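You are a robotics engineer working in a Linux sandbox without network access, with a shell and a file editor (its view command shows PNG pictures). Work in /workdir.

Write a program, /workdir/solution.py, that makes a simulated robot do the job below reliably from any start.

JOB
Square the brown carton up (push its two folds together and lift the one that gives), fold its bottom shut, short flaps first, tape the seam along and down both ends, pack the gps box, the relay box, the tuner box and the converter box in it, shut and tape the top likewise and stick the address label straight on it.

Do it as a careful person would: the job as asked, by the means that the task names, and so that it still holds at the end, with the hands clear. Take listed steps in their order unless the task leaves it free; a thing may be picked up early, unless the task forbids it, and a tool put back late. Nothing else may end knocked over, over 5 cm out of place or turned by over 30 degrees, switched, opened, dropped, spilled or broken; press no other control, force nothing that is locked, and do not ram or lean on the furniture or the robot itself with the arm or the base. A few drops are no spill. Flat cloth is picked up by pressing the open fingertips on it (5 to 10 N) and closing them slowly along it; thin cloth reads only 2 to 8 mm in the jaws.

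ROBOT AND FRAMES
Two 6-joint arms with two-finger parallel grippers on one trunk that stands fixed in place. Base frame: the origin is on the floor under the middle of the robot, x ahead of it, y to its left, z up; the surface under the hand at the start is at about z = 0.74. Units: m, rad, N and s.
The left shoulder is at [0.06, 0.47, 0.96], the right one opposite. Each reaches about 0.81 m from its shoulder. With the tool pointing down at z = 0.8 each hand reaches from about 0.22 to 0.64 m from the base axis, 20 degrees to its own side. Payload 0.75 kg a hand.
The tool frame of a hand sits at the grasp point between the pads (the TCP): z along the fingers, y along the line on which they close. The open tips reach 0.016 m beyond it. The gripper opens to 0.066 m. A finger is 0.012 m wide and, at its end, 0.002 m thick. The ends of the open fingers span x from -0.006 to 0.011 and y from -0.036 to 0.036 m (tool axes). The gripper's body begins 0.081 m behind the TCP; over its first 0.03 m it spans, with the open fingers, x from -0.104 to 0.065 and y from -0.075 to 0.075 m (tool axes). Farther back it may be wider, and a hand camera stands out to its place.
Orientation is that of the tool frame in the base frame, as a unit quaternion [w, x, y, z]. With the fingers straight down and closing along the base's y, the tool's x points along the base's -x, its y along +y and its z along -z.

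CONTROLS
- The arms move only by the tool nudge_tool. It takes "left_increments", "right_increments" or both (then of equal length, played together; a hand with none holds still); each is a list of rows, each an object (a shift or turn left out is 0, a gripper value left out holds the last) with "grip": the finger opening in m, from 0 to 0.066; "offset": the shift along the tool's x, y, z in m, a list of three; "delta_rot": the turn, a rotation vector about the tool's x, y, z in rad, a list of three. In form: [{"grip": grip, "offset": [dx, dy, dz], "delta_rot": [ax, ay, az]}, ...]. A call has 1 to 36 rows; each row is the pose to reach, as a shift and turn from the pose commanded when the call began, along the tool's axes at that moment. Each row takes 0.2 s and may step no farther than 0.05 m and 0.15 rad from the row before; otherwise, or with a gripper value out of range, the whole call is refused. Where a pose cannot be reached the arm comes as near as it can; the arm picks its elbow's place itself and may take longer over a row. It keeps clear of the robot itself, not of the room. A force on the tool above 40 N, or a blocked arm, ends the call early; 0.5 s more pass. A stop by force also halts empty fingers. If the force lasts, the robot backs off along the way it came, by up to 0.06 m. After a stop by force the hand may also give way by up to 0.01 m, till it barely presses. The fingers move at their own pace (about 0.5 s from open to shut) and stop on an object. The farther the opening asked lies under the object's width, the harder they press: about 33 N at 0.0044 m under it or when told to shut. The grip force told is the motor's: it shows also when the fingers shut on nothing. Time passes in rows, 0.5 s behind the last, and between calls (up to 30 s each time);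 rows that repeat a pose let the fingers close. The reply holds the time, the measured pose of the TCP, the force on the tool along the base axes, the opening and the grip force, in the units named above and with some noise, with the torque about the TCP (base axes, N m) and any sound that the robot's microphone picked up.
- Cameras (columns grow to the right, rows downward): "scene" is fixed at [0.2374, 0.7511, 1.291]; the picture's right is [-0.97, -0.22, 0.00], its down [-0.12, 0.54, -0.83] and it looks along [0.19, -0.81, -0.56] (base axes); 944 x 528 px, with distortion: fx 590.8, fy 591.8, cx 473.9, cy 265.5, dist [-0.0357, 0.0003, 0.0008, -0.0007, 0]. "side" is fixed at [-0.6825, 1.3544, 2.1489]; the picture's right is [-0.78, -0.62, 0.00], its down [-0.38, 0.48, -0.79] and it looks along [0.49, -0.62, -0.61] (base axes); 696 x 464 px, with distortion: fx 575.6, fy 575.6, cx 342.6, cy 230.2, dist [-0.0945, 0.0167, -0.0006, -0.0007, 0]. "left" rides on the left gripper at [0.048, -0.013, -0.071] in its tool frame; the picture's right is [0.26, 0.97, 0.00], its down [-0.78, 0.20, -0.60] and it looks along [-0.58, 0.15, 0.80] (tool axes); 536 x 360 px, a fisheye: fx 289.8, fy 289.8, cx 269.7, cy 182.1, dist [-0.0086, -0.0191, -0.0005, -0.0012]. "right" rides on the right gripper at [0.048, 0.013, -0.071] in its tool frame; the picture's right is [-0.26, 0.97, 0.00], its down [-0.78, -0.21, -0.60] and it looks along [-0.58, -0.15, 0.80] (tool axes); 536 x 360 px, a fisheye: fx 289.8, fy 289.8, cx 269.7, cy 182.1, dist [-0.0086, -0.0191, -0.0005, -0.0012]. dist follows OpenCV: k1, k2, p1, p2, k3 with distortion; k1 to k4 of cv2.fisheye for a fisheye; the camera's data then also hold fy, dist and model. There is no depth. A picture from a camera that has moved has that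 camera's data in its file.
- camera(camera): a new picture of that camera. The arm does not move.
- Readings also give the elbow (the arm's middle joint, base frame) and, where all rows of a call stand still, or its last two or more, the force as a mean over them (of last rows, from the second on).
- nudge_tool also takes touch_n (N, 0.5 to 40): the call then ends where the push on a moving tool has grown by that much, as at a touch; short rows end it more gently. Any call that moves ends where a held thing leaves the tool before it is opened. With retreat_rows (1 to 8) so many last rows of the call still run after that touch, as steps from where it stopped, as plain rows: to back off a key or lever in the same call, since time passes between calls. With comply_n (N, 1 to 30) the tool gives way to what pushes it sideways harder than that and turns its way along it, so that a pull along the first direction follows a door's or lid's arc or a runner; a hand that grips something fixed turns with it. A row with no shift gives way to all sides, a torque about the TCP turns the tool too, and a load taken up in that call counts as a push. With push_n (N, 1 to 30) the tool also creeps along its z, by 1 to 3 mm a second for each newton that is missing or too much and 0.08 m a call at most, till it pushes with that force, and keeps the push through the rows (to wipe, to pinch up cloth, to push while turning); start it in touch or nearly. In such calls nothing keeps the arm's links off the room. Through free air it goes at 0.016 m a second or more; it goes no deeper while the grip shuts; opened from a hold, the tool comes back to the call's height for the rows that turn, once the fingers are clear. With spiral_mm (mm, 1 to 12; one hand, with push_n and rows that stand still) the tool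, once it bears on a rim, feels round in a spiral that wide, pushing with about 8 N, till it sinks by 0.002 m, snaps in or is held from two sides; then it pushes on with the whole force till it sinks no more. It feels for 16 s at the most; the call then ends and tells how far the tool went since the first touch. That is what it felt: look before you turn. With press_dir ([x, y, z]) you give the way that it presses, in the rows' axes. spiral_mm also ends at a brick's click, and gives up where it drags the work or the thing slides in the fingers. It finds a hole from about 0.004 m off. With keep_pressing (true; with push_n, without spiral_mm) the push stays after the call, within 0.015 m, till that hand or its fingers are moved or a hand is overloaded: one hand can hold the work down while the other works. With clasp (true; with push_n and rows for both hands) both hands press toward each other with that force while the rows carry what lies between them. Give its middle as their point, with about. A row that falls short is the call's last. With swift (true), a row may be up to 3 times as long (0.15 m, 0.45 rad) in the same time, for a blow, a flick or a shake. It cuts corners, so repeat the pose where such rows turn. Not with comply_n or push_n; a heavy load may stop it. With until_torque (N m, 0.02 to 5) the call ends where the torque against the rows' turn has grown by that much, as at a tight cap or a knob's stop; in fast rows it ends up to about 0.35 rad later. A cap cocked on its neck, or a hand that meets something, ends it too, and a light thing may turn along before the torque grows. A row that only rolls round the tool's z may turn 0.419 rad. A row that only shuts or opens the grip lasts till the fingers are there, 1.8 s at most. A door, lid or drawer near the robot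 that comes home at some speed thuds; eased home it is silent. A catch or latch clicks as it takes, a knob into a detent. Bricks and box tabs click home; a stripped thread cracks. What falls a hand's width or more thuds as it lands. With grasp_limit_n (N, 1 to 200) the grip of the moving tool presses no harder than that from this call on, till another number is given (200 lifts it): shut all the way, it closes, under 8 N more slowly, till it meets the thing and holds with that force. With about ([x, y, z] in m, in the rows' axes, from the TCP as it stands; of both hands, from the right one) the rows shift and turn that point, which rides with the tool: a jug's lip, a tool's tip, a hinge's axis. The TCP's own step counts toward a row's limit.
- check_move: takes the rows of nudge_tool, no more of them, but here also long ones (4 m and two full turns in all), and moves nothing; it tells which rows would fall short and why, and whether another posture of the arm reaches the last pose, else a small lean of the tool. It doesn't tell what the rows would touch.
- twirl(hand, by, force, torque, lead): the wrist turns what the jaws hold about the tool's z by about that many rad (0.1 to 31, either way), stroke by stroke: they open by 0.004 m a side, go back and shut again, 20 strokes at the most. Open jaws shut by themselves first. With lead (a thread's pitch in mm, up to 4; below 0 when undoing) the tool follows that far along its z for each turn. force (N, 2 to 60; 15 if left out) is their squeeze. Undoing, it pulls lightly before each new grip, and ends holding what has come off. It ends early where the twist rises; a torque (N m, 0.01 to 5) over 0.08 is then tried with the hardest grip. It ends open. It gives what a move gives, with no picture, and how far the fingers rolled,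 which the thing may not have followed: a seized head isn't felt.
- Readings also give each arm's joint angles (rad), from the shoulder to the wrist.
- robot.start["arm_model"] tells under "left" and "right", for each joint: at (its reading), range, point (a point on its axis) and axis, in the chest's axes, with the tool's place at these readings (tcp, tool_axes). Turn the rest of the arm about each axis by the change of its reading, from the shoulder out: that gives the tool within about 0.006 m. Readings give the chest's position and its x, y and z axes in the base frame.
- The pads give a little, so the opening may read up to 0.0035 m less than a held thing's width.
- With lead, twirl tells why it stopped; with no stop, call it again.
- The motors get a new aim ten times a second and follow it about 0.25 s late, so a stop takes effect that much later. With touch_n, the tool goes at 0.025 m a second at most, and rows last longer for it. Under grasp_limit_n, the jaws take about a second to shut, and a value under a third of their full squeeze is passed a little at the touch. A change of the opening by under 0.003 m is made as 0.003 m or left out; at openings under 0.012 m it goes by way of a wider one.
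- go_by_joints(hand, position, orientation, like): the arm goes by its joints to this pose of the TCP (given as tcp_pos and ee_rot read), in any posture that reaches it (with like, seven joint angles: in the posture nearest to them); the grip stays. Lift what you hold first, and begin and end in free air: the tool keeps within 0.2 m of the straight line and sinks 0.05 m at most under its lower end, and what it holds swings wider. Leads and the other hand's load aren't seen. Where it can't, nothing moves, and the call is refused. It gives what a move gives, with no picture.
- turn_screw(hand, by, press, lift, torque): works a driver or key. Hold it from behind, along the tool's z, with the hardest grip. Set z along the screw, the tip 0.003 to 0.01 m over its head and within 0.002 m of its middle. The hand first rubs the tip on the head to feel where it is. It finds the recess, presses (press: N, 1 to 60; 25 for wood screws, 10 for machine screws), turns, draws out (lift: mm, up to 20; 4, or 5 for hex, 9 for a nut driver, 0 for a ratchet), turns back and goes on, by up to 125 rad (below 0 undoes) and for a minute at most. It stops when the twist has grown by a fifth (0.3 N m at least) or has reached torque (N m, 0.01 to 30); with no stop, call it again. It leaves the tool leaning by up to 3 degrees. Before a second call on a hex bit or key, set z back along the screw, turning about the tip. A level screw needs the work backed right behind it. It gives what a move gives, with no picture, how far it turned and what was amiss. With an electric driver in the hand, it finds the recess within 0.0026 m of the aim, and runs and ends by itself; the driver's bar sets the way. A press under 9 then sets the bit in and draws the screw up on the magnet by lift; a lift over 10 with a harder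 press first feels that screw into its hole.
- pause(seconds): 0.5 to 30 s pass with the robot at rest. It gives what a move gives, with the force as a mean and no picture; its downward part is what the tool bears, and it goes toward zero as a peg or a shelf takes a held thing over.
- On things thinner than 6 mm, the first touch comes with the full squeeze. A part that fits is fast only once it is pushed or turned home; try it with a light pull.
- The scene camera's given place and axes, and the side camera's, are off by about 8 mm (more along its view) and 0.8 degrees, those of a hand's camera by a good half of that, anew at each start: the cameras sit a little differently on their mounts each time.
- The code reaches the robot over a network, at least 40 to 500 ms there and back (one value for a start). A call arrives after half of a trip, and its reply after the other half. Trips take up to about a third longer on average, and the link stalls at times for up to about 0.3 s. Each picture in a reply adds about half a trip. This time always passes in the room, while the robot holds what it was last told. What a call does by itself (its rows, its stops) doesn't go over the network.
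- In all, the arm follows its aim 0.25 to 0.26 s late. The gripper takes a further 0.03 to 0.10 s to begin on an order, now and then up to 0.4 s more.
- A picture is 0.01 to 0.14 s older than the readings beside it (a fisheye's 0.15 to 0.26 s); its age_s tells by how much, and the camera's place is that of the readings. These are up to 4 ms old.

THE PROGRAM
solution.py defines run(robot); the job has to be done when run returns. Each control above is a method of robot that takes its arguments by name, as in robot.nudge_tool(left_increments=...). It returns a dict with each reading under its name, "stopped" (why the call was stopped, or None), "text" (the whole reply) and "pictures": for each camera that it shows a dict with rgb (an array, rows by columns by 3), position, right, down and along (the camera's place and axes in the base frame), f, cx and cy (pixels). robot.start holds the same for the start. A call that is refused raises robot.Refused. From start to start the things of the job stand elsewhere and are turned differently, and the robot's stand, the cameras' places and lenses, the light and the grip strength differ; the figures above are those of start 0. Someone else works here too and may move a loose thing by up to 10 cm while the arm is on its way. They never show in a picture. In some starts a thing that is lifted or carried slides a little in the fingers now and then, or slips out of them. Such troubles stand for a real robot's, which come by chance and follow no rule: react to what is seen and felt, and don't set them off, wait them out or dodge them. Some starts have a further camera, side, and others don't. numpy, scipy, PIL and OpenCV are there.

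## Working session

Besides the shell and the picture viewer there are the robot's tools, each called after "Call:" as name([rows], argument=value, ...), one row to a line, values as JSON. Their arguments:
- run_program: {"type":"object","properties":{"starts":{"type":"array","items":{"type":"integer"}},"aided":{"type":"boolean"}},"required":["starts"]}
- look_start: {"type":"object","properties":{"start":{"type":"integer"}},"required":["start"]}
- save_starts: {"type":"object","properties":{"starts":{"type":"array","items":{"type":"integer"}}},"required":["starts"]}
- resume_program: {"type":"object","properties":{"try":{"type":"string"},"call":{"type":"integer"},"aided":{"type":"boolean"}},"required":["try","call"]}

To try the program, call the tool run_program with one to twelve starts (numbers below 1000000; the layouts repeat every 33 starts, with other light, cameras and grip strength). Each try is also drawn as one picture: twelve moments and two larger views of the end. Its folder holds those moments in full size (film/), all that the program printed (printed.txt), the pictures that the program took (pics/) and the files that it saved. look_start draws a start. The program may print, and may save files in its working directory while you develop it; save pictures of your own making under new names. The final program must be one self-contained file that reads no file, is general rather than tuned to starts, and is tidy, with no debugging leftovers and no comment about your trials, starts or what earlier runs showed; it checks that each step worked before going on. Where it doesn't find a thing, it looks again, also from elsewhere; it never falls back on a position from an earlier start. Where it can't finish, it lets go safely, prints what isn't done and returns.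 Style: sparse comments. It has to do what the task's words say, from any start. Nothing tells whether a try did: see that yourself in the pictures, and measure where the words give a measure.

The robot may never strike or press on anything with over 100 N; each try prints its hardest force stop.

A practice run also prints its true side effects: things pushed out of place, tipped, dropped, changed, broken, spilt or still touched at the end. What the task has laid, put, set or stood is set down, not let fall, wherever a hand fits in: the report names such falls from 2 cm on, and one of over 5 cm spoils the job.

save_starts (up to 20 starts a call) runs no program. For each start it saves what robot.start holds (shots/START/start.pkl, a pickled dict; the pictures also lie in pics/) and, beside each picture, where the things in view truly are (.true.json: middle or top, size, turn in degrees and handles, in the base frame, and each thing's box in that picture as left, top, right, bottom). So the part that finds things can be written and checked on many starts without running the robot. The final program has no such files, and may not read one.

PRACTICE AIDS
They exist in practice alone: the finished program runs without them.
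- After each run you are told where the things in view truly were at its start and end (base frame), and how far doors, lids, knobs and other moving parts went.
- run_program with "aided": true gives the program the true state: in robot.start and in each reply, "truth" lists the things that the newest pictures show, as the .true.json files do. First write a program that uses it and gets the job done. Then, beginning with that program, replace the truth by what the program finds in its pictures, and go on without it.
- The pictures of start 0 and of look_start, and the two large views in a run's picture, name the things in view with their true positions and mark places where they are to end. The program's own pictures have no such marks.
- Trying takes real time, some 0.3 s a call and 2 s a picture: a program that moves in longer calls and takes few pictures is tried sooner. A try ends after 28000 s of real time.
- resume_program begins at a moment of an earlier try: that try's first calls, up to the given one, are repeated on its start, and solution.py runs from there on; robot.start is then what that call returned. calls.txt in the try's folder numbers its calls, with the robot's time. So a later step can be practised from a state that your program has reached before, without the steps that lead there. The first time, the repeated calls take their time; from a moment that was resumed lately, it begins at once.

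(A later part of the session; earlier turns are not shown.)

```bash
cd /workdir && sed -n 1,420p job.py
```

```text
# ----------------------------------------------------------------- looking

def vantage(hand, spot, back=0.17, turn=0):
    """The tool's pose that puts a spot in the middle of what its camera sees past the fingers."""
    way = (spot - SHOULDER[hand])[:2]
    back, azimuth = np.clip(back, norm(way) - 0.5, norm(way) - 0.22), heading(way) + turn * SIDE[hand]
    return tips_at(spot + Rz(azimuth) @ vec(-back, 0, 0.21), pointing(azimuth, 24 + heading((back + 0.07, 0.28))))


def rise(b, spot, *hands, back=0.17, turn=0):
    b.swing(flips=dict.fromkeys(hands, 1), **{h: Way(vantage(h, spot, back, turn), OPEN) for h in hands})


def seek(b, hopes, *hands, back=0.17, turn=35):
    """Looks from above, and then from elsewhere, until one of the hopes is seen."""
    spot = middle(*next(iter(hopes.items())))
    for farther, higher, aside in ((0, 0, 0), (0.04, 0.04, 15), (0.08, 0.02, -12)):
        rise(b, spot + UP * higher, *hands, back=back + farther, turn=aside)
        b.views = look(b, *hands)
        name, F = find(b.views, hopes, 0.13 + farther, turn + 500 * farther)
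        if name:
            return name, F
    raise Failed("the %s is not to be seen" % next(iter(hopes)))


def approach(b, name, near, hands, stance, turn=35, refine=True):
    """Takes a stance over a thing and looks again from there, as it may have been moved meanwhile."""
    for _ in range(4):
        near = seek(b, {name: near}, *hands, turn=turn)[1]
        stance(near)
        seen = find(look(b, *hands), {name: near}, 0.012, 5)[1]
        if seen is not None:
            return seen if refine else near
        b.move(**{h: shifted(b.arm[h].goal, UP * 0.06) for h in hands})
    raise Failed("the %s does not stay where it was seen" % name)


def inspect(b, hopes, hands=HANDS, back=0.17):
    """Finds the carton, and tells in which of the states it is."""
    state, b.carton = seek(b, hopes, *hands, back=back)
    show(b, 'seen ' + state)  #D
    return state


def let_go(b):
    """Puts back what a hand still carries, frees what the fingers pinch, and draws both hands back and up."""
    for _ in range(3):
        if b.put_back:
            with suppress(Failed):
                b.put_back()
                b.put_back = None
    b.put_back, b.right.burden, b.right.working = None, None, vec(0, 0, TIP)
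    for h, arm in b.arm.items():
        b.sync(h)
    b.move(hold=3, squeeze=200, **{h: Way(arm.at, min(arm.width + 0.02, OPEN)) for h, arm in b.arm.items()})
    for h, arm in b.arm.items():
        with suppress(Failed):
            if arm.at[2, 3] < 1.02:
                b.move(speed=0.06, **{h: shifted(arm.goal @ pose((0, 0, -0.04)), UP * 0.03)})
                b.move(speed=0.1, **{h: shifted(arm.goal, UP * (1.02 - arm.goal[2, 3]))})


@contextmanager
def guarded(b):
    try:
        yield
    except Failed as trouble:
        print("Letting go:", trouble)
        let_go(b)


def advance(b, before, after, step, tries=3):
    """Repeats a step until the carton is seen in the state that it leads to."""
    for attempt in range(tries):
        expected = b.carton
        with guarded(b):
            expected = step(attempt)
        if inspect(b, {after: expected, before: b.carton}) == after:
            return
    raise Failed("no %s came of the %s" % (after, before))


def clearance(discs, F, low, high):
    local = apply(inv(F), discs * vec(1, 1, 0))[:, :2]
    return (norm(local - np.clip(local, low, high), axis=1) - discs[:, 2]).min()


def together(ways):
    return {h: [way[h] for way in ways] for h in HANDS}


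# ---------------------------------------------------------------- squaring

CORNER = vec(0.0105, 0, TIP)


def corner_at(F, p, R, side=0.0, grip=0, push=NO_PUSH):
    """Puts the camera-side corner of the finger ends at p; all in the frame F."""
    return Way(F @ pose(vec(*p) - R @ (CORNER + vec(0, side, 0)), R), grip, F[:3, :3] @ push)


def room_for_flat(discs):
    """Where the flat carton lies well in reach with room for a finger at each fold."""
    def merit(place):
        x, y, yaw = place
        F = pose((x, y, TABLE), Rz(yaw))
        room = min(clearance(discs, F, (-0.126, -0.26), (0.126, 0.11)), clearance(discs, F, (-0.02, -0.3), (0.02, 0.13)))
        return min(room, 0.012) - 0.15 * abs(x - 0.445) - 0.05 * abs(y - 0.03) - 0.0004 * abs(yaw)
    x, y, yaw = max(product(np.arange(0.425, 0.49, 0.01), np.arange(-0.06, 0.1, 0.005), range(-12, 20, 4)), key=merit)
    return pose((x, y, TABLE), Rz(yaw))


def hover(b, ways):
    """Brings the hands over the flat carton, and follows it if it is then not seen there."""
    for _ in range(4):
        b.swing(flips=dict.fromkeys(HANDS, 1), **{h: way._replace(grip=OPEN) for h, way in ways(b.carton).items()})
        seen = find(look(b, *HANDS), {"flat carton": b.carton}, 0.012, 4)[1]
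        if seen is not None:
            b.carton = seen
            return seen
        inspect(b, {"flat carton": b.carton})
    raise Failed("the flat carton does not stay where it was seen")


def drag(b, goal):
    def fingers(F, z, press=0):
        return {h: Way(F @ tips_at(vec(0, y, z), pointing(90 * SIDE[h], 81, 180)), 0, -UP * press)
                for h, y in (("left", 0.08), ("right", -0.2))}
    for _ in range(3):
        far, turn = gap(b.carton, goal)
        if far < 0.012 and turn < 0.06:
            return
        C = hover(b, lambda F: fingers(F, 0.13))
        beyond = shifted(goal, 0.008 * unit(goal[:3, 3] - C[:3, 3]))
        b.move(**fingers(C, 0.03))
        b.move(speed=0.05, **together([fingers(C, 0.01), fingers(C, 0.008, 7)]))
        b.move(speed=0.07, **together([fingers(beyond, 0.008, 7), fingers(goal, 0.008, 7), fingers(goal, 0.012)]))
        show(b, 'dragged')  #D
        b.move(**fingers(goal, 0.06))
        inspect(b, {"flat carton": goal})


def square(b, attempt):
    """The left hand stops one fold while the right pushes the other and leads it up and over."""
    drag(b, room_for_flat(b.discs))
    left, right, foot = b.left, b.right, 0.012

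    def stop(F, y, z, pitch=78.5, push=NO_PUSH):
        return corner_at(F, (0, y, z), pointing(-90, pitch, 180), push=push)

    # The hand leans so that, with one finger on the table, the other meets the fold just under its upper layer.
    def lead(F, y, z, pitch=78, push=NO_PUSH):
        return corner_at(F, (0.005, y, z), Ry((-9.5, -11, -8)[attempt % 3]) @ pointing(90, pitch, 170), foot, 0.02, push)

    def corner(arm):
        return apply(inv(C) @ arm.at, CORNER + vec(0, foot * (arm is right), 0))

    def arc(a, force, slid=0.0, pitch=78, slant=1.0, up=0.0):
        return lead(C, y + 0.15 * (1 - cos(a)) - slid, z + 0.15 * sin(a) - 0.005 + 0.003 * min(a / 45, 1) + up, pitch,
                    vec(0, cos(a * slant), -sin(a * slant)) * force)

    def back(a, force, slid, pitch, up=0.0):
        return stop(C, 0.116 - slid - up * cos(a), 0.007 + up * sin(a), pitch, vec(0, -force, 0))

    def roof(a, force=0, up=0.0):
        return corner_at(C, (0, -0.15 * cos(a) - slid, low + 0.012 + 0.15 * sin(a) + up), pointing(-70, 60, 180), push=-UP * force)

    def span():
        return norm(corner(right) - corner(left))

    C = hover(b, lambda F: dict(left=stop(F, 0.116, 0.13), right=lead(F, -0.268, 0.13)))
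    b.move(left=stop(C, 0.116, 0.02), right=lead(C, -0.268, 0.025))
    b.move(speed=0.04, left=stop(C, 0.116, 0, push=-UP * 6), right=lead(C, -0.268, 0.006, push=-UP * 4))
    for h, force in zip(HANDS, (6, 4)):
        b.bear(h, -UP * force, 0.008)
    low, z = corner(left)[2], corner(right)[2]
    b.move(speed=0.03, right=[lead(C, -0.268, z + 0.002), lead(C, -0.25, z + 0.002, push=vec(0, 3, 0))]); show(b, 'close up low %.1f touch %.1f up %.1f' % (low * 1000, z * 1000, (corner(right)[2] - z) * 1000))
    b.move(speed=0.03, right=lead(C, corner(right)[1], z, push=vec(0, 4, -4)))
    (_, y, z), flat = corner(right), span(); show(b, 'down %.1f y %.0f span %.0f' % (z * 1000, y * 1000, flat * 1000))
    b.move(speed=0.025, right=[lead(C, y, z, push=vec(0, 8, -1)), arc(12, 8, slant=0)]); show(b, 'lift %.1f' % ((flat - span()) * 1000))
    for a in (12, 28) if flat - span() < 0.018 else ():
        if a == 12:
            flat = span()
        b.move(speed=0.04, hold=2, right=arc(a, 20, slant=0.5), left=stop(C, 0.116, low, push=vec(0, -8.4, -5)))
        show(b, 'push %.1f' % ((flat - span()) * 1000))  #D
    if not 0.006 < flat - span() < 0.018 and not DRY:
        b.move(speed=0.05, right=lead(C, y - 0.004, z + 0.008), left=stop(C, 0.118, 0.006))
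        b.move(right=lead(C, y - 0.004, 0.12), left=stop(C, 0.118, 0.12))
        return C @ pose((0.1255, 0, 0))
    slid = np.clip(C[1, 3] + 0.045, 0, 0.12)
    b.move(speed=0.06, right=[arc(30, 7), arc(40, 7, slid / 3), arc(50, 7, slid / 1.5), arc(60, 8, slid, 77), arc(72, 12, slid, 75), arc(84, 17, slid, 75)],
           left=[back(30, 6, 0, 75), back(40, 7, slid / 3, 73), back(50, 7, slid / 1.5, 73), back(60, 7, slid, 70), back(72, 6, slid, 64, 0.005),
                 back(84, 4, slid, 57, 0.02)]); show(b, 'arc84')

    # The creases spring back, so the left hand presses the walls on well past upright.
    b.move(speed=0.1, left=stop(C, 0.15 - slid, 0.05, 57), right=arc(96, 17, slid, 75)); show(b, 'arc96')
    b.move(left=[stop(C, 0.175 - slid, 0.19, 57), roof(96, up=0.025)])
    b.move(speed=0.06, left=[roof(96), roof(96, 15)]); show(b, 'roof')
    b.move(speed=0.06, left=[roof(104, 15), roof(112, 15)], right=[arc(104, 14, slid, 75), arc(112, 8, slid, 75)]); show(b, 'arc108')
    b.move(right=[arc(110, 0, slid, 75), arc(100, 0, slid + 0.06, 75, up=0.08)])
    b.move(speed=0.08, hold=15, left=[roof(124, 10), roof(135, 6)]); show(b, 'arc135')
    b.move(speed=0.08, left=[roof(135), roof(120, up=0.005), roof(100, up=0.03)])
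    b.move(left=roof(110, up=0.08))
    return C @ pose((0.1255, -slid, 0))


# ----------------------------------------------------------------- turning

def pinch(K, pitch, grip=None, back=0.0, press=0):
    """Both hands at the short flaps."""
    R = pointing(0, pitch)
    return {h: Way(K @ pose(vec(0, -SIDE[h] * 0.11, 0) - back * R[:, 2], R), grip, -UP * press) for h in HANDS}


def nip(b, ways):
    b.move(hold=5, squeeze=20, **ways); show(b, 'pinched %.1f %.1f' % (b.left.width * 1000, b.right.width * 1000))
    if not all(0.001 < arm.width < 0.008 for arm in b.arm.values()) and not DRY:
        raise Failed("the fingers missed a flap")


def stand_up(b, goal, length):
    """Takes the lying carton by its near short flaps and turns it up over its far edge."""
    start, end = b.carton, goal @ pose((-0.078, 0, 0))

    def flaps(F, tilt):
        return F @ pose(Ry(tilt) @ vec(-length, 0, 0.078))

    def carried(t):
        F = shifted(blend(start, end, np.clip(1.25 * t - 0.25, 0, 1)), UP * 0.025 * min(1, 4 * t))
        return pinch(flaps(F, (105 - low) * t), low + (105 - low) * t)

    # The flatter the hands begin, the farther they can turn it; near the robot its platform is in their way.
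    lying = flaps(start, 0)
    low = np.interp(lying[0, 3] - 0.11 * abs(lying[1, 0]), (0.28, 0.32), (46, 31))
    b.swing(**pinch(shifted(lying, UP * 0.1), 48, 0.05, 0.07))
    b.move(**pinch(lying, 48, back=0.05))
    b.settle(*HANDS)
    b.move(speed=0.08, **together([pinch(lying, 48, back=0.01), pinch(lying, low)]))
    nip(b, pinch(lying, low, 0))
    b.move(speed=0.1, **together([carried(t) for t in np.arange(1, 9) / 8])); show(b, 'carried')
    b.move(speed=0.04, **pinch(flaps(end, 105 - low), 105, press=4)); show(b, 'foot')
    b.move(speed=0.06, squeeze=8, **together([pinch(flaps(end, tilt), pitch, press=4) for tilt, pitch in
                                               zip(np.linspace(105 - low, 90, 4), (105, 104, 100, 94))])); show(b, 'rolled')
    b.move(**pinch(flaps(end, 90), 92))
    b.move(hold=3, squeeze=200, **pinch(flaps(end, 90), 88, 0.04))
    b.move(**pinch(flaps(end, 90), 70, back=0.06))
    return goal


def swivel(b, yaw):
    """Turns the standing carton on the spot, between open fingers at its short walls."""
    start = b.carton
    goal = pose(start[:3, 3], Rz(yaw))

    def cage(F, half, z=0.14, squeeze=0):
        return {h: corner_at(F, (0, -s * half, z), pointing(90 * s, 45), grip=OPEN, push=vec(0, s * squeeze, 0))
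                for h, s in SIDE.items()}
    b.swing(**cage(start, 0.14, 0.22))
    b.move(**cage(start, 0.13))
    b.move(speed=0.06, **together([cage(blend(start, goal, t), 0.11, squeeze=3) for t in (0, 0, 0.33, 0.67, 1)] + [cage(goal, 0.14)]))
    b.move(**cage(goal, 0.15, 0.22))
    return goal


def lay_down(b):
    """Clasps the standing carton between the finger ends, about which it swings on to its side."""
    if heading(b.carton[:3, 0]) > 25:
        inspect(b, {"taped bottom": swivel(b, 12)})
    start, end = b.carton @ pose((0.078, 0, 0)), pose((0.325, -0.04, TABLE), Rz(5))

    def clasp(F, tilt, lift=0.0, half=0.112, squeeze=0.0, press=0.0):
        K, ways = F @ pose(Ry(tilt) @ vec(-0.125, 0, 0.1315) + UP * lift), {}
        for h, s in SIDE.items():
            R = Ry(min(tilt, 60) - 15) @ pointing(90 * s, 8)
            ways[h] = Way(K @ pose(vec(0, -s * half, 0) - R @ vec(-0.0055, 0, TIP), R), 0, s * squeeze * K[:3, 1] - UP * press)
        return ways

    b.swing(flips={"left": -1, "right": 1}, **clasp(start, 0, 0.12, 0.15))
    b.move(**clasp(start, 0, 0, 0.135))
    b.settle(*HANDS)
    b.move(speed=0.05, **together([clasp(start, 0), clasp(start, 0, squeeze=8)])); show(b, 'clasped')
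    b.move(speed=0.1, **together([clasp(blend(start, end, t), 62 * t, 0.02, squeeze=8) for t in np.linspace(0, 1, 6)])); show(b, 'turned')
    b.move(speed=0.06, **together([clasp(end, a, squeeze=6, press=1.5) for a in (62, 72, 81, 90)]))
    b.move(speed=0.05, **together([clasp(end, 90), clasp(end, 90, half=0.14)]))
    b.move(**clasp(end, 90, 0.13, 0.16))
    return end @ pose((0.18, 0, 0))


def carry(b, state, goal, rim):
    """Moves the standing carton by its upright short flaps."""
    def flaps(F, up=0.0, grip=None, back=0.0):
        K = F @ pose((0.012, 0, rim + 0.0575 + up))
        return {h: pinch(K, 74 - 12 * s, grip, back)[h] for h, s in SIDE.items()}
    for _ in range(4):
        start = expected = b.carton
        with guarded(b):
            b.swing(**flaps(start, 0.01, 0.056, 0.05))
            b.settle(*HANDS)
            b.move(speed=0.08, **together([flaps(start, back=0.04), flaps(start)]))
            nip(b, flaps(start, grip=0))
            b.move(speed=0.08, **together([flaps(blend(start, goal, t), 0.015) for t in np.linspace(0, 1, 4)]))
            b.move(speed=0.05, **flaps(goal))
            b.move(hold=3, squeeze=200, **flaps(goal, grip=0.04))
            b.move(**flaps(goal, back=0.045))
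            expected = goal
        inspect(b, {state: expected})
        far, turn = gap(b.carton, goal)
        if far < 0.025 and turn < 0.14:
            return
    raise Failed("the %s does not come to its place" % state)


# ----------------------------------------------------------------- folding

SPAN = 0.052
HOLD = pose((0, 0.065, 0), Rz(-30))


def fold_shorts(b, rim):
    """Both at once, so that the carton stays put, and so far in that they spring back to level."""
    B = shifted(b.carton, UP * rim)

    def shorts(a, r, force=0.0, up=0.0):
        y, z = 0.11 - r * sin(a) + 0.002 * cos(a), -0.0035 + r * cos(a) + 0.002 * sin(a) + up
        pitch, skew = np.interp(a, (100, 150), (42, 70)), np.interp(a, (42, 90), (25, 0))
        return {h: corner_at(B, (0, -s * y, z), pointing(azimuth, pitch), push=vec(0, s * cos(a), -sin(a)) * force)
                for (h, s), azimuth in zip(SIDE.items(), (-90, 90 - skew))}

    # Until the flaps brace it, the carton buckles sideways under a slow push; so it begins briskly and high up.
    b.swing(**shorts(-35, 0.09, up=0.07))
    b.move(**shorts(-36, 0.072))
    b.settle(*HANDS)
    b.move(**together([shorts(a, np.interp(a, (16, 60, 90, 150), (0.06, 0.05, 0.05, 0.025)), np.interp(a, (-10, 16, 90, 155), (0, 2.9, 4, 9)))
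                       for a in (-10, 16, 42, *range(60, 141, 15), 155)])); show(b, 'shorts in')
    b.take(b.robot.pause(seconds=12))
    b.move(**together([shorts(120, 0.03), shorts(80, 0.047), shorts(20, 0.11), shorts(0, 0.14)]))
    return b.carton


def astride(B, z, force=0):
    """The left hand's open fingers, one on each long flap, with its camera looking along the seam."""
    return corner_at(B, (0, 0.06, z), pointing(-102, 40), 0, SPAN, -UP * force)


def fold_longs(b, rim):
    """Each hand hooks one long flap down; the left then holds both."""
    B = shifted(b.carton, UP * rim)

    def longs(a, force=0.0, up=0.0, out=0.0):
        slope, lap = min(18, 90 - a), np.interp(a, (0, 70), (0.02, 0.035))
        x = 0.075 - 0.075 * sin(a) + 0.002 * cos(a) + lap * cos(slope)
        z = 0.075 * cos(a) + 0.002 * sin(a) - lap * sin(slope) + up
        return {h: corner_at(B @ pose(R=Rz(turn)), (x, -0.06 - out, z), pointing(60, 24), 0.002,
                             push=vec(-sin(slope), 0, -cos(slope)) * force) for h, turn in (("left", 180), ("right", 0))}

    b.swing(flips={"left": -1}, **longs(0, up=0.05, out=0.015))
    b.move(**longs(0, up=0.015))
    b.settle(*HANDS)
    for part in (((0, 2), (10, 5), (22, 7)), ((35, 7), (50, 6)), ((65, 6), (80, 9), (90, 12))):
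        b.move(speed=0.08, **together([longs(a, force) for a, force in part]))
    show(b, '90')  #D
    near = (-SPAN / 2 - 0.002, 0, 0.003)
    b.move(speed=0.08, left=[corner_at(B @ HOLD, near, pointing(-90, *turn), push=-UP * 11) for turn in ((35, 0), (38, 12))])
    b.move(speed=0.02, left=corner_at(B @ HOLD, near, pointing(-90, 38, 12), near[0], SPAN, -UP * 11))
    b.move(speed=0.05, left=[astride(B, 0.003, 12), astride(B, 0.003, 24)])
    b.move(right=[longs(90, up=0.02)["right"], longs(90, up=0.08, out=0.04)["right"]]); show(b, 'held %.1f' % (b.left.lag[2] * 1000))
    if b.left.lag[2] < -0.012:
        raise Failed("the long flaps do not lie flat")


# ------------------------------------------------------------------ taping

def gun_turn(azimuth, dip, up=90):
    return Rz(azimuth) @ Ry(dip) @ Rx(up)


def rolled(home, t, lean=0):
    """The gun is too heavy to be lifted lying, so it is drawn near and rolled up on its nose first."""
    R = gun_turn(heading(home[:3, 0]) - 25 * t * t, 55 * t ** 0.8, lean + (90 - lean) * t)
    flat, place = abs(R[2, 2]), home[:2, 3]
    place = place + (np.clip(place, (0, -0.42), (0.63, 0)) - place) * min(t / 0.3, 1)
    return pose((*place, TABLE + 0.029 * flat + 0.0125 * np.sqrt(1 - flat ** 2)), R)


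ROLLING, HANDLE = (0.05, 0.15, 0.3, 0.45, 0.6, 0.75, 0.9, 1), 0.023


def hanging(home):
    return pose(rolled(home, 1)[:3, 3] + vec(-0.08, 0, 0.11), gun_turn(-50, 90))


def over_gun(home, up, lean=14):
    return home @ GRASP @ pose(R=Rx(lean)) @ pose((0, 0, -up))


def least_lean(b):
    """The forearm cannot roll right round, so the tool has to lean out of the arm's plane."""
    return 1 + next((a for a in range(3, 20) if any(q[3] < 0 for q in b.right.postures(rolled(b.gun, 0, a) @ b.held, -1))), 20)


def fetch_gun(b, rim):
    right = b.right

    def stance(F):
        b.swing(flips={"right": -1}, right=over_gun(F, 0.18))
        b.move(right=Way(over_gun(F, 0.1), 0.055))
        b.settle("right")
    b.gun, b.held = approach(b, "tape gun", b.gun, ["right"], stance), GRASP
    lean = least_lean(b)
    b.move(speed=0.08, right=over_gun(b.gun, 0, lean))
    b.move(hold=5, squeeze=200, right=Way(right.goal, 0)); show(b, 'gripped %.1f %.1f lean %d' % (right.width * 1000, right.squeeze, lean))
    if not right.holds(HANDLE) and not DRY:
        raise Failed("the fingers missed the tape gun")
    b.put_back = partial(return_gun, b, rim)
    b.move(speed=0.1, right=[rolled(b.gun, t, lean) @ GRASP for t in ROLLING])
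    right.trim, right.burden, right.working = np.zeros(6), (3.5, apply(inv(GRASP), (-0.115, 0.05, 0))), inv(GRASP)[:3, 3]

    # Taken aslant, the handle sits on two corners until a twist seats it between the pads.
```

```bash
cd /workdir && sed -n 420,808p job.py
```

```text
    # Taken aslant, the handle sits on two corners until a twist seats it between the pads.
    nose, width = rolled(b.gun, 1) @ pose(R=Rz(15)) @ GRASP, right.width; gs(b, 'nose', 0)
    for force in (5, 7.5, 10, 12.5):
        b.move(speed=0.06, right=Way(nose, push=-UP * force)); gs(b, 'seat', 0)
        if right.width > min(width, 0.0222) + 0.0008:
            break
    b.move(right=[nose, hanging(b.gun) @ GRASP]); gs(b, 'hang', 0); show(b, 'gun up')


def return_gun(b, rim):
    right, lean, way = b.right, least_lean(b), [0]
    if not right.holds(HANDLE) and not DRY:
        return
    if right.burden:
        gun, high = right.at @ inv(b.held), b.carton @ pose((0, -0.14, rim + 0.07), gun_turn(-90, 90))
        if norm(gun[:2, 3] - b.carton[:2, 3]) < 0.2:
            b.move(right=[shifted(right.at, UP * max(high[2, 3] - gun[2, 3], 0) - 0.01 * gun[:3, 0]), high @ b.held])
        b.move(right=[hanging(b.gun) @ b.held, shifted(rolled(b.gun, 1), UP * 0.03) @ b.held])
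        b.move(speed=0.06, right=shifted(rolled(b.gun, 1), UP * 0.002) @ b.held)
        right.burden, right.working, way = None, vec(0, 0, TIP), (*ROLLING[-2::-1], 0)
    b.move(speed=0.1, right=[rolled(b.gun, t, lean) @ b.held for t in way]); show(b, 'lying', ['right'])
    b.move(speed=0.05, hold=3, right=Way(shifted(right.goal, -UP * 0.002), 0.055))
    b.put_back = None
    b.move(right=[over_gun(b.gun, 0.06), over_gun(b.gun, 0.18)])
    rise(b, middle("tape gun", b.gun), "right")


def heard(b, sound):
    return str(b.reply.get("heard", "")).count(sound)


def sight(b, shut, way):
    """Sees, with the right hand come this way, how the seam runs and how the gun lies to it."""
    b.move(speed=0.1, right=way)
    view, = look(b, "left")
    seen = find([view], {shut: b.carton}, 0.012, 4)[1]
    if seen is not None:
        D = inv(b.carton) @ seen
        b.carton = b.carton @ pose((D[0, 3], 0, 0), D[:3, :3])
    view.base = b.right.at
    b.held = find_held(view, b.held)


def tape(b, rim, shut):
    """Up the right end, along the seam and down the left end, where the blade cuts it."""
    right, pitch = b.right, np.interp(b.right.squeeze, (22, 28), (18, 0)) * (rim == TOP)

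    def lid():
        return shifted(b.carton, UP * rim)

    def roller(y, z, dip, along=0.0, up=0.0, pitch=0.0):
        gun = pose((0, 0, -0.02), Ry(pitch)) @ pose((0, y, z + 0.02), gun_turn(-90, dip))
        return Way(lid() @ gun @ b.held, push=lid()[:3, :3] @ vec(0, along, up))

    # The higher the hand is over the roller, the less force it takes to wrench the handle round in the grip.
    def on_wall(y, z, force=0.0):
        lowest, lean = (0.175 - 0.0018 * pitch, pitch) if y > 0 else (0.126, 0)
        slope = np.degrees(np.arcsin(max((lowest - rim - z) / cos(lean), 0.02) / 0.185))
        return roller(y, z, (slope if y > 0 else 180 - slope) - 10.3, -np.sign(y) * force, 0, lean)

    def place():
        return (inv(lid()) @ right.at @ inv(b.held))[:3, 3]

    def stick(y, z):
        """Presses until the tape is heard to take. Gives where the wall is, and the force to go on with."""
        for force in (3, 4.2, 5.4):
            b.move(speed=0.03, right=on_wall(y, z, force)); say('stick %.1f' % force)
            if heard(b, "rip"):
                break
        return np.clip(place()[1], y - 0.012, y + 0.012), max(force, right.squeeze / 6, 3.8)

    def aside(x, y, z, force=0):
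        return corner_at(lid(), (x, y, z), pointing(-135, 35), push=-UP * force)

    def say(t): gs(b, t + ' (%d,%d)' % tuple((inv(lid()) @ right.at @ inv(b.held))[1:3, 3] * 1000), rim)  #D
    b.move(right=roller(-0.14, 0.06, 90))
    sight(b, shut, roller(-0.14, 0.05, 155)); say('hover')
    b.move(right=[on_wall(-0.14, 0.03), on_wall(-0.14, -0.039)])
    b.settle("right"); say('at')
    width, (wall, force) = right.width, stick(-0.1245, -0.039)
    for z in np.arange(-0.026, 0.03, 0.013):
        b.move(speed=0.03, right=on_wall(wall, z, force)); say('up')
        if place()[2] - 17 * (right.width - width) > -0.012:
            break
    b.move(speed=0.03, right=roller(wall + 0.004, 0.026, 150, 2)); say('edge')
    sight(b, shut, [roller(-0.11, 0.028, 115), roller(-0.098, 0.026, 90)]); say('over')
    for y in (-0.096, -0.088, -0.08):
        b.move(speed=0.04, right=roller(y, 0.0145, 85, 0.5, -6)); say('land')
        if place()[2] > 0.009:
            break
        b.move(speed=0.06, right=[roller(-0.125, 0.03, 90), roller(y + 0.008, 0.028, 90)])
    b.move(speed=0.05, right=roller(-0.05, 0.0145, 82, 0, -7)); say('quarter')
    sight(b, shut, [roller(-0.005, 0.0145, 80, 0, -7), roller(-0.005, 0.0145, 80, 0, -10)]); say('along')

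    # The roller holds the flaps while the left hand makes way and steadies the carton from the side.
    b.move(speed=0.05, left=[astride(lid(), 0.004), astride(lid(), 0.025)])
    b.move(left=[shifted(astride(lid(), 0.03).pose, lid()[:3, 1] * 0.02), aside(0.056, 0.07, 0.025)])
    b.move(speed=0.06, left=aside(0.056, 0.06, 0.003, 18))
    b.move(speed=0.05, right=[roller(0, 0.0145, 78, 0, -7), roller(0.098, 0.0145, 72, 0, -6)]); say('end')
    b.move(speed=0.04, right=[roller(0.112, 0.0145, 68, 0, -3), roller(0.13, 0.025, 50), roller(0.14, 0.015, 25), on_wall(0.138, -0.003)]); say('round')
    wall, force = stick(0.1245, -0.003)
    for z in (-0.015, -0.027, -0.04):
        b.move(speed=0.025, right=on_wall(wall, z, force)); say('down')
    b.move(speed=0.04, right=[on_wall(wall + 0.006, -0.04), roller(wall + 0.014, -0.03, 50)])
    b.move(speed=0.1, right=[roller(0.16, -0.02, 55), roller(0.16, 0.07, 55)]); say('cut')
    b.move(right=[roller(0.05, 0.08, 70), roller(-0.14, 0.07, 90)], left=[aside(0.056, 0.06, 0.003), aside(0.07, 0.11, 0.08)])


def tape_holds(b, rim):
    """Looks along the seam and at both ends."""
    b.swing(flips=dict.fromkeys(HANDS, 1), **{h: vantage(h, apply(b.carton, (0, -SIDE[h] * 0.05, rim - 0.03)), 0.17, turn)
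                                             for h, turn in zip(HANDS, (0, 50))})
    return tape_cover(look(b, *HANDS), b.carton, rim).min() > 0.3


def hold_flaps(b, rim):
    B = shifted(b.carton, UP * rim)
    b.swing(flips={"left": 1}, left=astride(B, 0.06))
    b.move(speed=0.06, left=[astride(B, 0.003), astride(B, 0.003, 24)])


def close(b, rim, gaping, end):
    tucked, ajar, shut, taped = ("%s %s" % (state, end) for state in ("tucked", "ajar", "shut", "taped"))
    carry(b, gaping, BENCH, rim)
    advance(b, gaping, tucked, lambda attempt: fold_shorts(b, rim))
    state = tucked
    for _ in range(4):
        with guarded(b):
            (hold_flaps if state == taped else fold_longs)(b, rim)
            inspect(b, {shut: b.carton}, ["right"])
            fetch_gun(b, rim)
            tape(b, rim, shut)
            return_gun(b, rim)
        state = inspect(b, dict.fromkeys((taped, ajar, tucked), b.carton))
        if state == taped and tape_holds(b, rim):
            return
    if state != taped:
        raise Failed("the tape does not hold the %s shut" % end)
    print("Not done: the tape does not cover all of the %s's seam and ends." % end)


# ----------------------------------------------------------------- packing

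# How far ahead of its middle a box is held; its place along the carton, its tilt going in, and what it comes to lie on.
PLACES = {"gps box": (0.016, -0.004, 0, 0.004), "relay box": (0.025, 0.056, 16, 0.008), "tuner box": (0.035, -0.058, -16, 0.008),
          "converter box": (0.016, -0.004, 0, 0.036)}


def stow(b, name):
    left, (_, width, height), (ahead, place, tilt, floor) = b.left, BOXES[name].size, PLACES[name]
    hold = tips_at(vec(ahead, 0, height - 0.008), pointing(0, 64))

    def grasp(F):
        return F @ pose(R=Rz(180 * (F[:3, 0] @ (F[:3, 3] - SHOULDER["left"]) < 0))) @ hold

    def stance(F):
        if clearance(np.array([[*F[:2, 3], 0.02]]), b.carton, (-0.08, -0.11), (0.08, 0.11)) < 0:
            raise Failed("the %s is not to be seen beside the carton" % name)
        b.swing(left=grasp(F) @ pose((0, 0, -0.11)))
        b.settle("left")

    def put_back():
        if left.holds(width):
            b.move(speed=0.1, left=shifted(left.at, UP * max(S[2, 3] + 0.2 - left.at[2, 3], 0)))
            b.swing(left=shifted(S, UP * 0.2))
            b.move(speed=0.08, left=S)

    def inside(z, back=0.0):
        return b.carton @ pose((0.045 - ahead - back, place, z), Rx(tilt)) @ pose((0, 0, -height / 2)) @ hold

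    b.boxes[name] = approach(b, name, b.boxes[name], ["left"], stance, 90)
    S, low = grasp(b.boxes[name]), floor + height / 2 + (0.014 if tilt else 0.002)
    b.move(speed=0.1, left=[shifted(S, UP * 0.03), S])
    b.move(hold=5, left=Way(S, width - 0.006)); show(b, name + ' w %.1f %.1f' % (left.width * 1000, left.squeeze), ['left'])
    if not left.holds(width) and not DRY:
        raise Failed("the fingers missed the " + name)
    b.put_back = put_back
    b.move(left=[shifted(S, UP * 0.03), shifted(S, UP * 0.2)])
    if not find(look(b, "right"), {"open carton": b.carton}, 0.012, 4)[0]:
        inspect(b, {"open carton": b.carton}, ["right"], 0.32)
    b.swing(left=inside(0.215, 0.02))
    b.settle("left")
    b.move(speed=0.1, left=[inside(0.13), inside(low + 0.025)])
    b.move(speed=0.05, left=inside(low)); show(b, 'low w %.1f' % (left.width * 1000), ['left'])
    if (left.lag[2] < -0.016 or not left.holds(width)) and not DRY:
        raise Failed("the %s does not go down into the carton" % name)
    b.put_back = None
    if norm(left.lag) > 0.004:
        b.move(left=left.at)
    b.move(hold=3, left=Way(left.goal, width + 0.008))
    b.move(speed=0.12, left=[inside(0.13), inside(0.22, 0.02)])


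def shows_inside(b, name):
    rise(b, middle("open carton", b.carton), "left", back=0.05)
    return colour_inside(*look(b, "left"), b.carton, BOXES[name].colour) > 0.01


def pack(b, name):
    for _ in range(3):
        stowed = False
        with guarded(b):
            rise(b, middle("open carton", b.carton), "right", back=0.32)
            stow(b, name)
            stowed = True
        inspect(b, {"open carton": b.carton})
        box_show(name)  #D
        if DRY or shows_inside(b, name) | stowed:  #D
            return  #D
        if stowed or shows_inside(b, name):
            return
    raise Failed("the %s could not be packed" % name)


def room_for_packing(discs):
    places = [pose((0.375, y, TABLE), Rz(-5)) for y in np.arange(0.03, -0.06, -0.005)]
    return next((F for F in places if clearance(discs, F, (-0.08, -0.11), (0.08, 0.11)) > 0.02), places[-1])


# --------------------------------------------------------------- labelling

ASIDE = 0.03


def by_corner(L, pitch, up=0.0):
    """The right hand, from the side, at the label's free end."""
    R = Rx(pitch) @ pointing(-85, 0, -90)
    return L @ pose(vec(-0.047, 0.018, up) - R @ vec(0.0025, 0, TIP), R)


def take_label(b):
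    def stance(L):
        b.swing(right=Way(shifted(by_corner(L, 30, 0.1), L[:3, 1] * 0.05), 0.03))
        b.move(right=shifted(by_corner(L, 30), L[:3, 1] * 0.04))
        b.settle("right")

    def put_back():
        b.swing(right=by_corner(b.label, 30, 0.12))
        b.move(speed=0.06, right=by_corner(b.label, 30))
    b.label = approach(b, "label", b.label, ["right"], stance, refine=False)
    b.move(speed=0.05, right=by_corner(b.label, 30))
    b.move(hold=5, squeeze=200, right=Way(by_corner(b.label, 30), 0))
    b.put_back = put_back
    b.move(speed=0.06, right=[by_corner(b.label, 30, 0.04), by_corner(b.label, 30, 0.12)]); label_show('taken')


def thumb(B, hand, x, y, z, grip=0, force=0):
    s = SIDE[hand]
    return corner_at(B, (x, -s * y, z), pointing(90 * s, 36), 0, grip, -UP * force)


def stick_label(b):
    rise(b, middle("taped top", b.carton), "left", back=0.2)
    if not find(look(b, "left"), {"taped top": b.carton}, 0.006, 2)[0]:
        inspect(b, {"taped top": b.carton}, ["left"], 0.2)
    B = shifted(b.carton, UP * TOP)
    L = B @ pose((ASIDE, 0, 0.0035), Rz(90))
    b.swing(right=by_corner(L, 24, 0.11))
    b.settle("right"); label_show('above', B)
    if label_near(look(b, "left"), b.right.at @ inv(by_corner(np.eye(4), 0)), 0.3) is None:
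        raise Failed("the label is not in the fingers")
    b.swing(left=thumb(B, "left", 0.04, 0.1, 0.1))
    b.move(speed=0.06, right=by_corner(L, 24, 0.035))
    b.put_back = None
    b.move(speed=0.03, right=by_corner(L, 24, 0.004)); label_show('down', B)
    b.move(left=thumb(B, "left", 0.04, 0.02, 0.03))
    b.move(speed=0.05, left=thumb(B, "left", 0.04, 0.02, 0.004, force=8))
    b.move(hold=3, right=Way(shifted(b.right.goal, UP * 0.003), 0.008))
    b.move(speed=0.04, right=shifted(b.right.goal, -B[:3, 0] * 0.05)); label_show('out', B)
    b.move(right=shifted(b.right.goal, -B[:3, 0] * 0.03 - B[:3, 1] * 0.06 + UP * 0.08),
           left=[thumb(B, "left", 0.04, 0.02, 0.004), thumb(B, "left", 0.04, 0.03, 0.03)])


def smooth_label(b):
    """Both hands stroke outward at once, so that the carton stays put."""
    B = shifted(b.carton, UP * TOP)

    def thumbs(*place):
        return {h: thumb(B, h, ASIDE, *place) for h in HANDS}
    b.swing(**thumbs(0.05, 0.08))
    for grip in (0.05, 0.016):
        b.move(**thumbs(0.017, 0.02, grip))
        b.move(speed=0.04, **together([thumbs(0.017, 0.004, grip, 6), thumbs(0.05, 0.004, grip, 6),
                                       thumbs(0.05, 0.004, grip), thumbs(0.05, 0.02, grip)])); label_show('wiped', B); show(b, 'wiped')
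    b.move(**thumbs(0.06, 0.08))


def label_askew(b):
    """How far the label on the carton is turned from straight, if it is there."""
    inspect(b, {"taped top": b.carton})
    place = b.carton @ pose((ASIDE, 0, TOP + 0.003), Rz(90))
    seen = label_near(b.views, place, 0)
    return None if seen is None else gap(seen, place)[1]


# ----------------------------------------------------------------- the job

BENCH = pose((0.385, -0.065, TABLE), Rz(45))


def prepare(b):
    """finding the things"""
    views = survey(b)
    if calibrate([b.left, b.right], views) < 300:
        raise Failed("the cameras show too little to calibrate the arms")
    found = {}
    for name, place, reach, turn in (("flat carton", (0.43, 0), 0.18, 45), ("tape gun", (0.66, -0.4), 0.2, 50),
                                     ("label", (0.4, -0.5), 0.17, 45), ("tray", (0.47, 0.33), 0.18, 90),
                                     *((name, (0.47, 0.33), 0.22, 90) for name in BOXES)):
        hope = {name: pose((*place, LOOKS[name].z))}
        found[name] = find(views, hope, reach, turn)[1]
        if found[name] is None:
            found[name] = seek(b, hope, "left" if place[1] > 0 else "right", turn=turn)[1]

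    # The calibration leaves the height least certain, and the things on the table tell it.
    drop = UP * np.mean([F[2, 3] - LOOKS[name].z for name, F in found.items() if name != "tray"])
    print('drop', drop[2] * 1000)  #D
    for arm in b.arm.values():
        arm.shift = arm.shift - drop
    found = {name: shifted(F, -drop) for name, F in found.items()}
    b.carton, b.gun, b.label = found["flat carton"], found["tape gun"], found["label"]
    b.boxes = {name: found[name] for name in BOXES}
    edge = [(0.09 * x, 0.125 * y, 0) for x, y in product(np.linspace(-1, 1, 9), repeat=2)]
    gun = apply(b.gun, [(-0.102, 0.06, 0), (-0.19, 0.033, 0), (-0.24, 0.033, 0), (-0.28, 0.033, 0), (-0.02, 0.02, 0)])
    b.discs = np.vstack([apply(found["tray"], edge) * vec(1, 1, 0) + UP * 0.013,
                         np.column_stack([gun[:, :2], (0.052, 0.02, 0.02, 0.02, 0.03)])])
    show(b, 'prepared')  #D


def make_square(b):
    """squaring the carton"""
    advance(b, "flat carton", "tube", partial(square, b), 6)


def make_bottom(b):
    """shutting and taping the bottom"""
    advance(b, "tube", "upturned carton", lambda attempt: stand_up(b, pose((0.39, -0.04, TABLE), Rz(18)), 0.239))
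    close(b, BOTTOM, "upturned carton", "bottom")


def turn_over(b):
    """turning the carton over"""
    advance(b, "taped bottom", "lying carton", lambda attempt: lay_down(b))
    advance(b, "lying carton", "open carton", lambda attempt: stand_up(b, room_for_packing(b.discs), 0.168))


def fill(b):
    """packing the boxes"""
    for name in BOXES:
        pack(b, name)


def make_top(b):
    """shutting and taping the top"""
    close(b, TOP, "open carton", "top")


def address(b):
    """sticking the label on"""
    for _ in range(3):
        with guarded(b):
            take_label(b)
            stick_label(b)
        if label_askew(b) is not None:
            break
    else:
        raise Failed("the label is not on the carton")
    for _ in range(2):
        with guarded(b):
            smooth_label(b)
            break
    askew = label_askew(b)
    if askew is None or askew > 0.17:
        raise Failed("the label does not sit straight")


STEPS = (prepare, make_square, make_bottom, turn_over, fill, make_top, address)


def run(robot):
    b = Bot(robot)
    for k, step in enumerate(STEPS):
        try:
            step(b)
        except Failed as trouble:
            print("Stopped: %s. Not done: %s." % (trouble, ", ".join(rest.__doc__ for rest in STEPS[k:])))
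            with suppress(Failed):
                let_go(b)
            return
```

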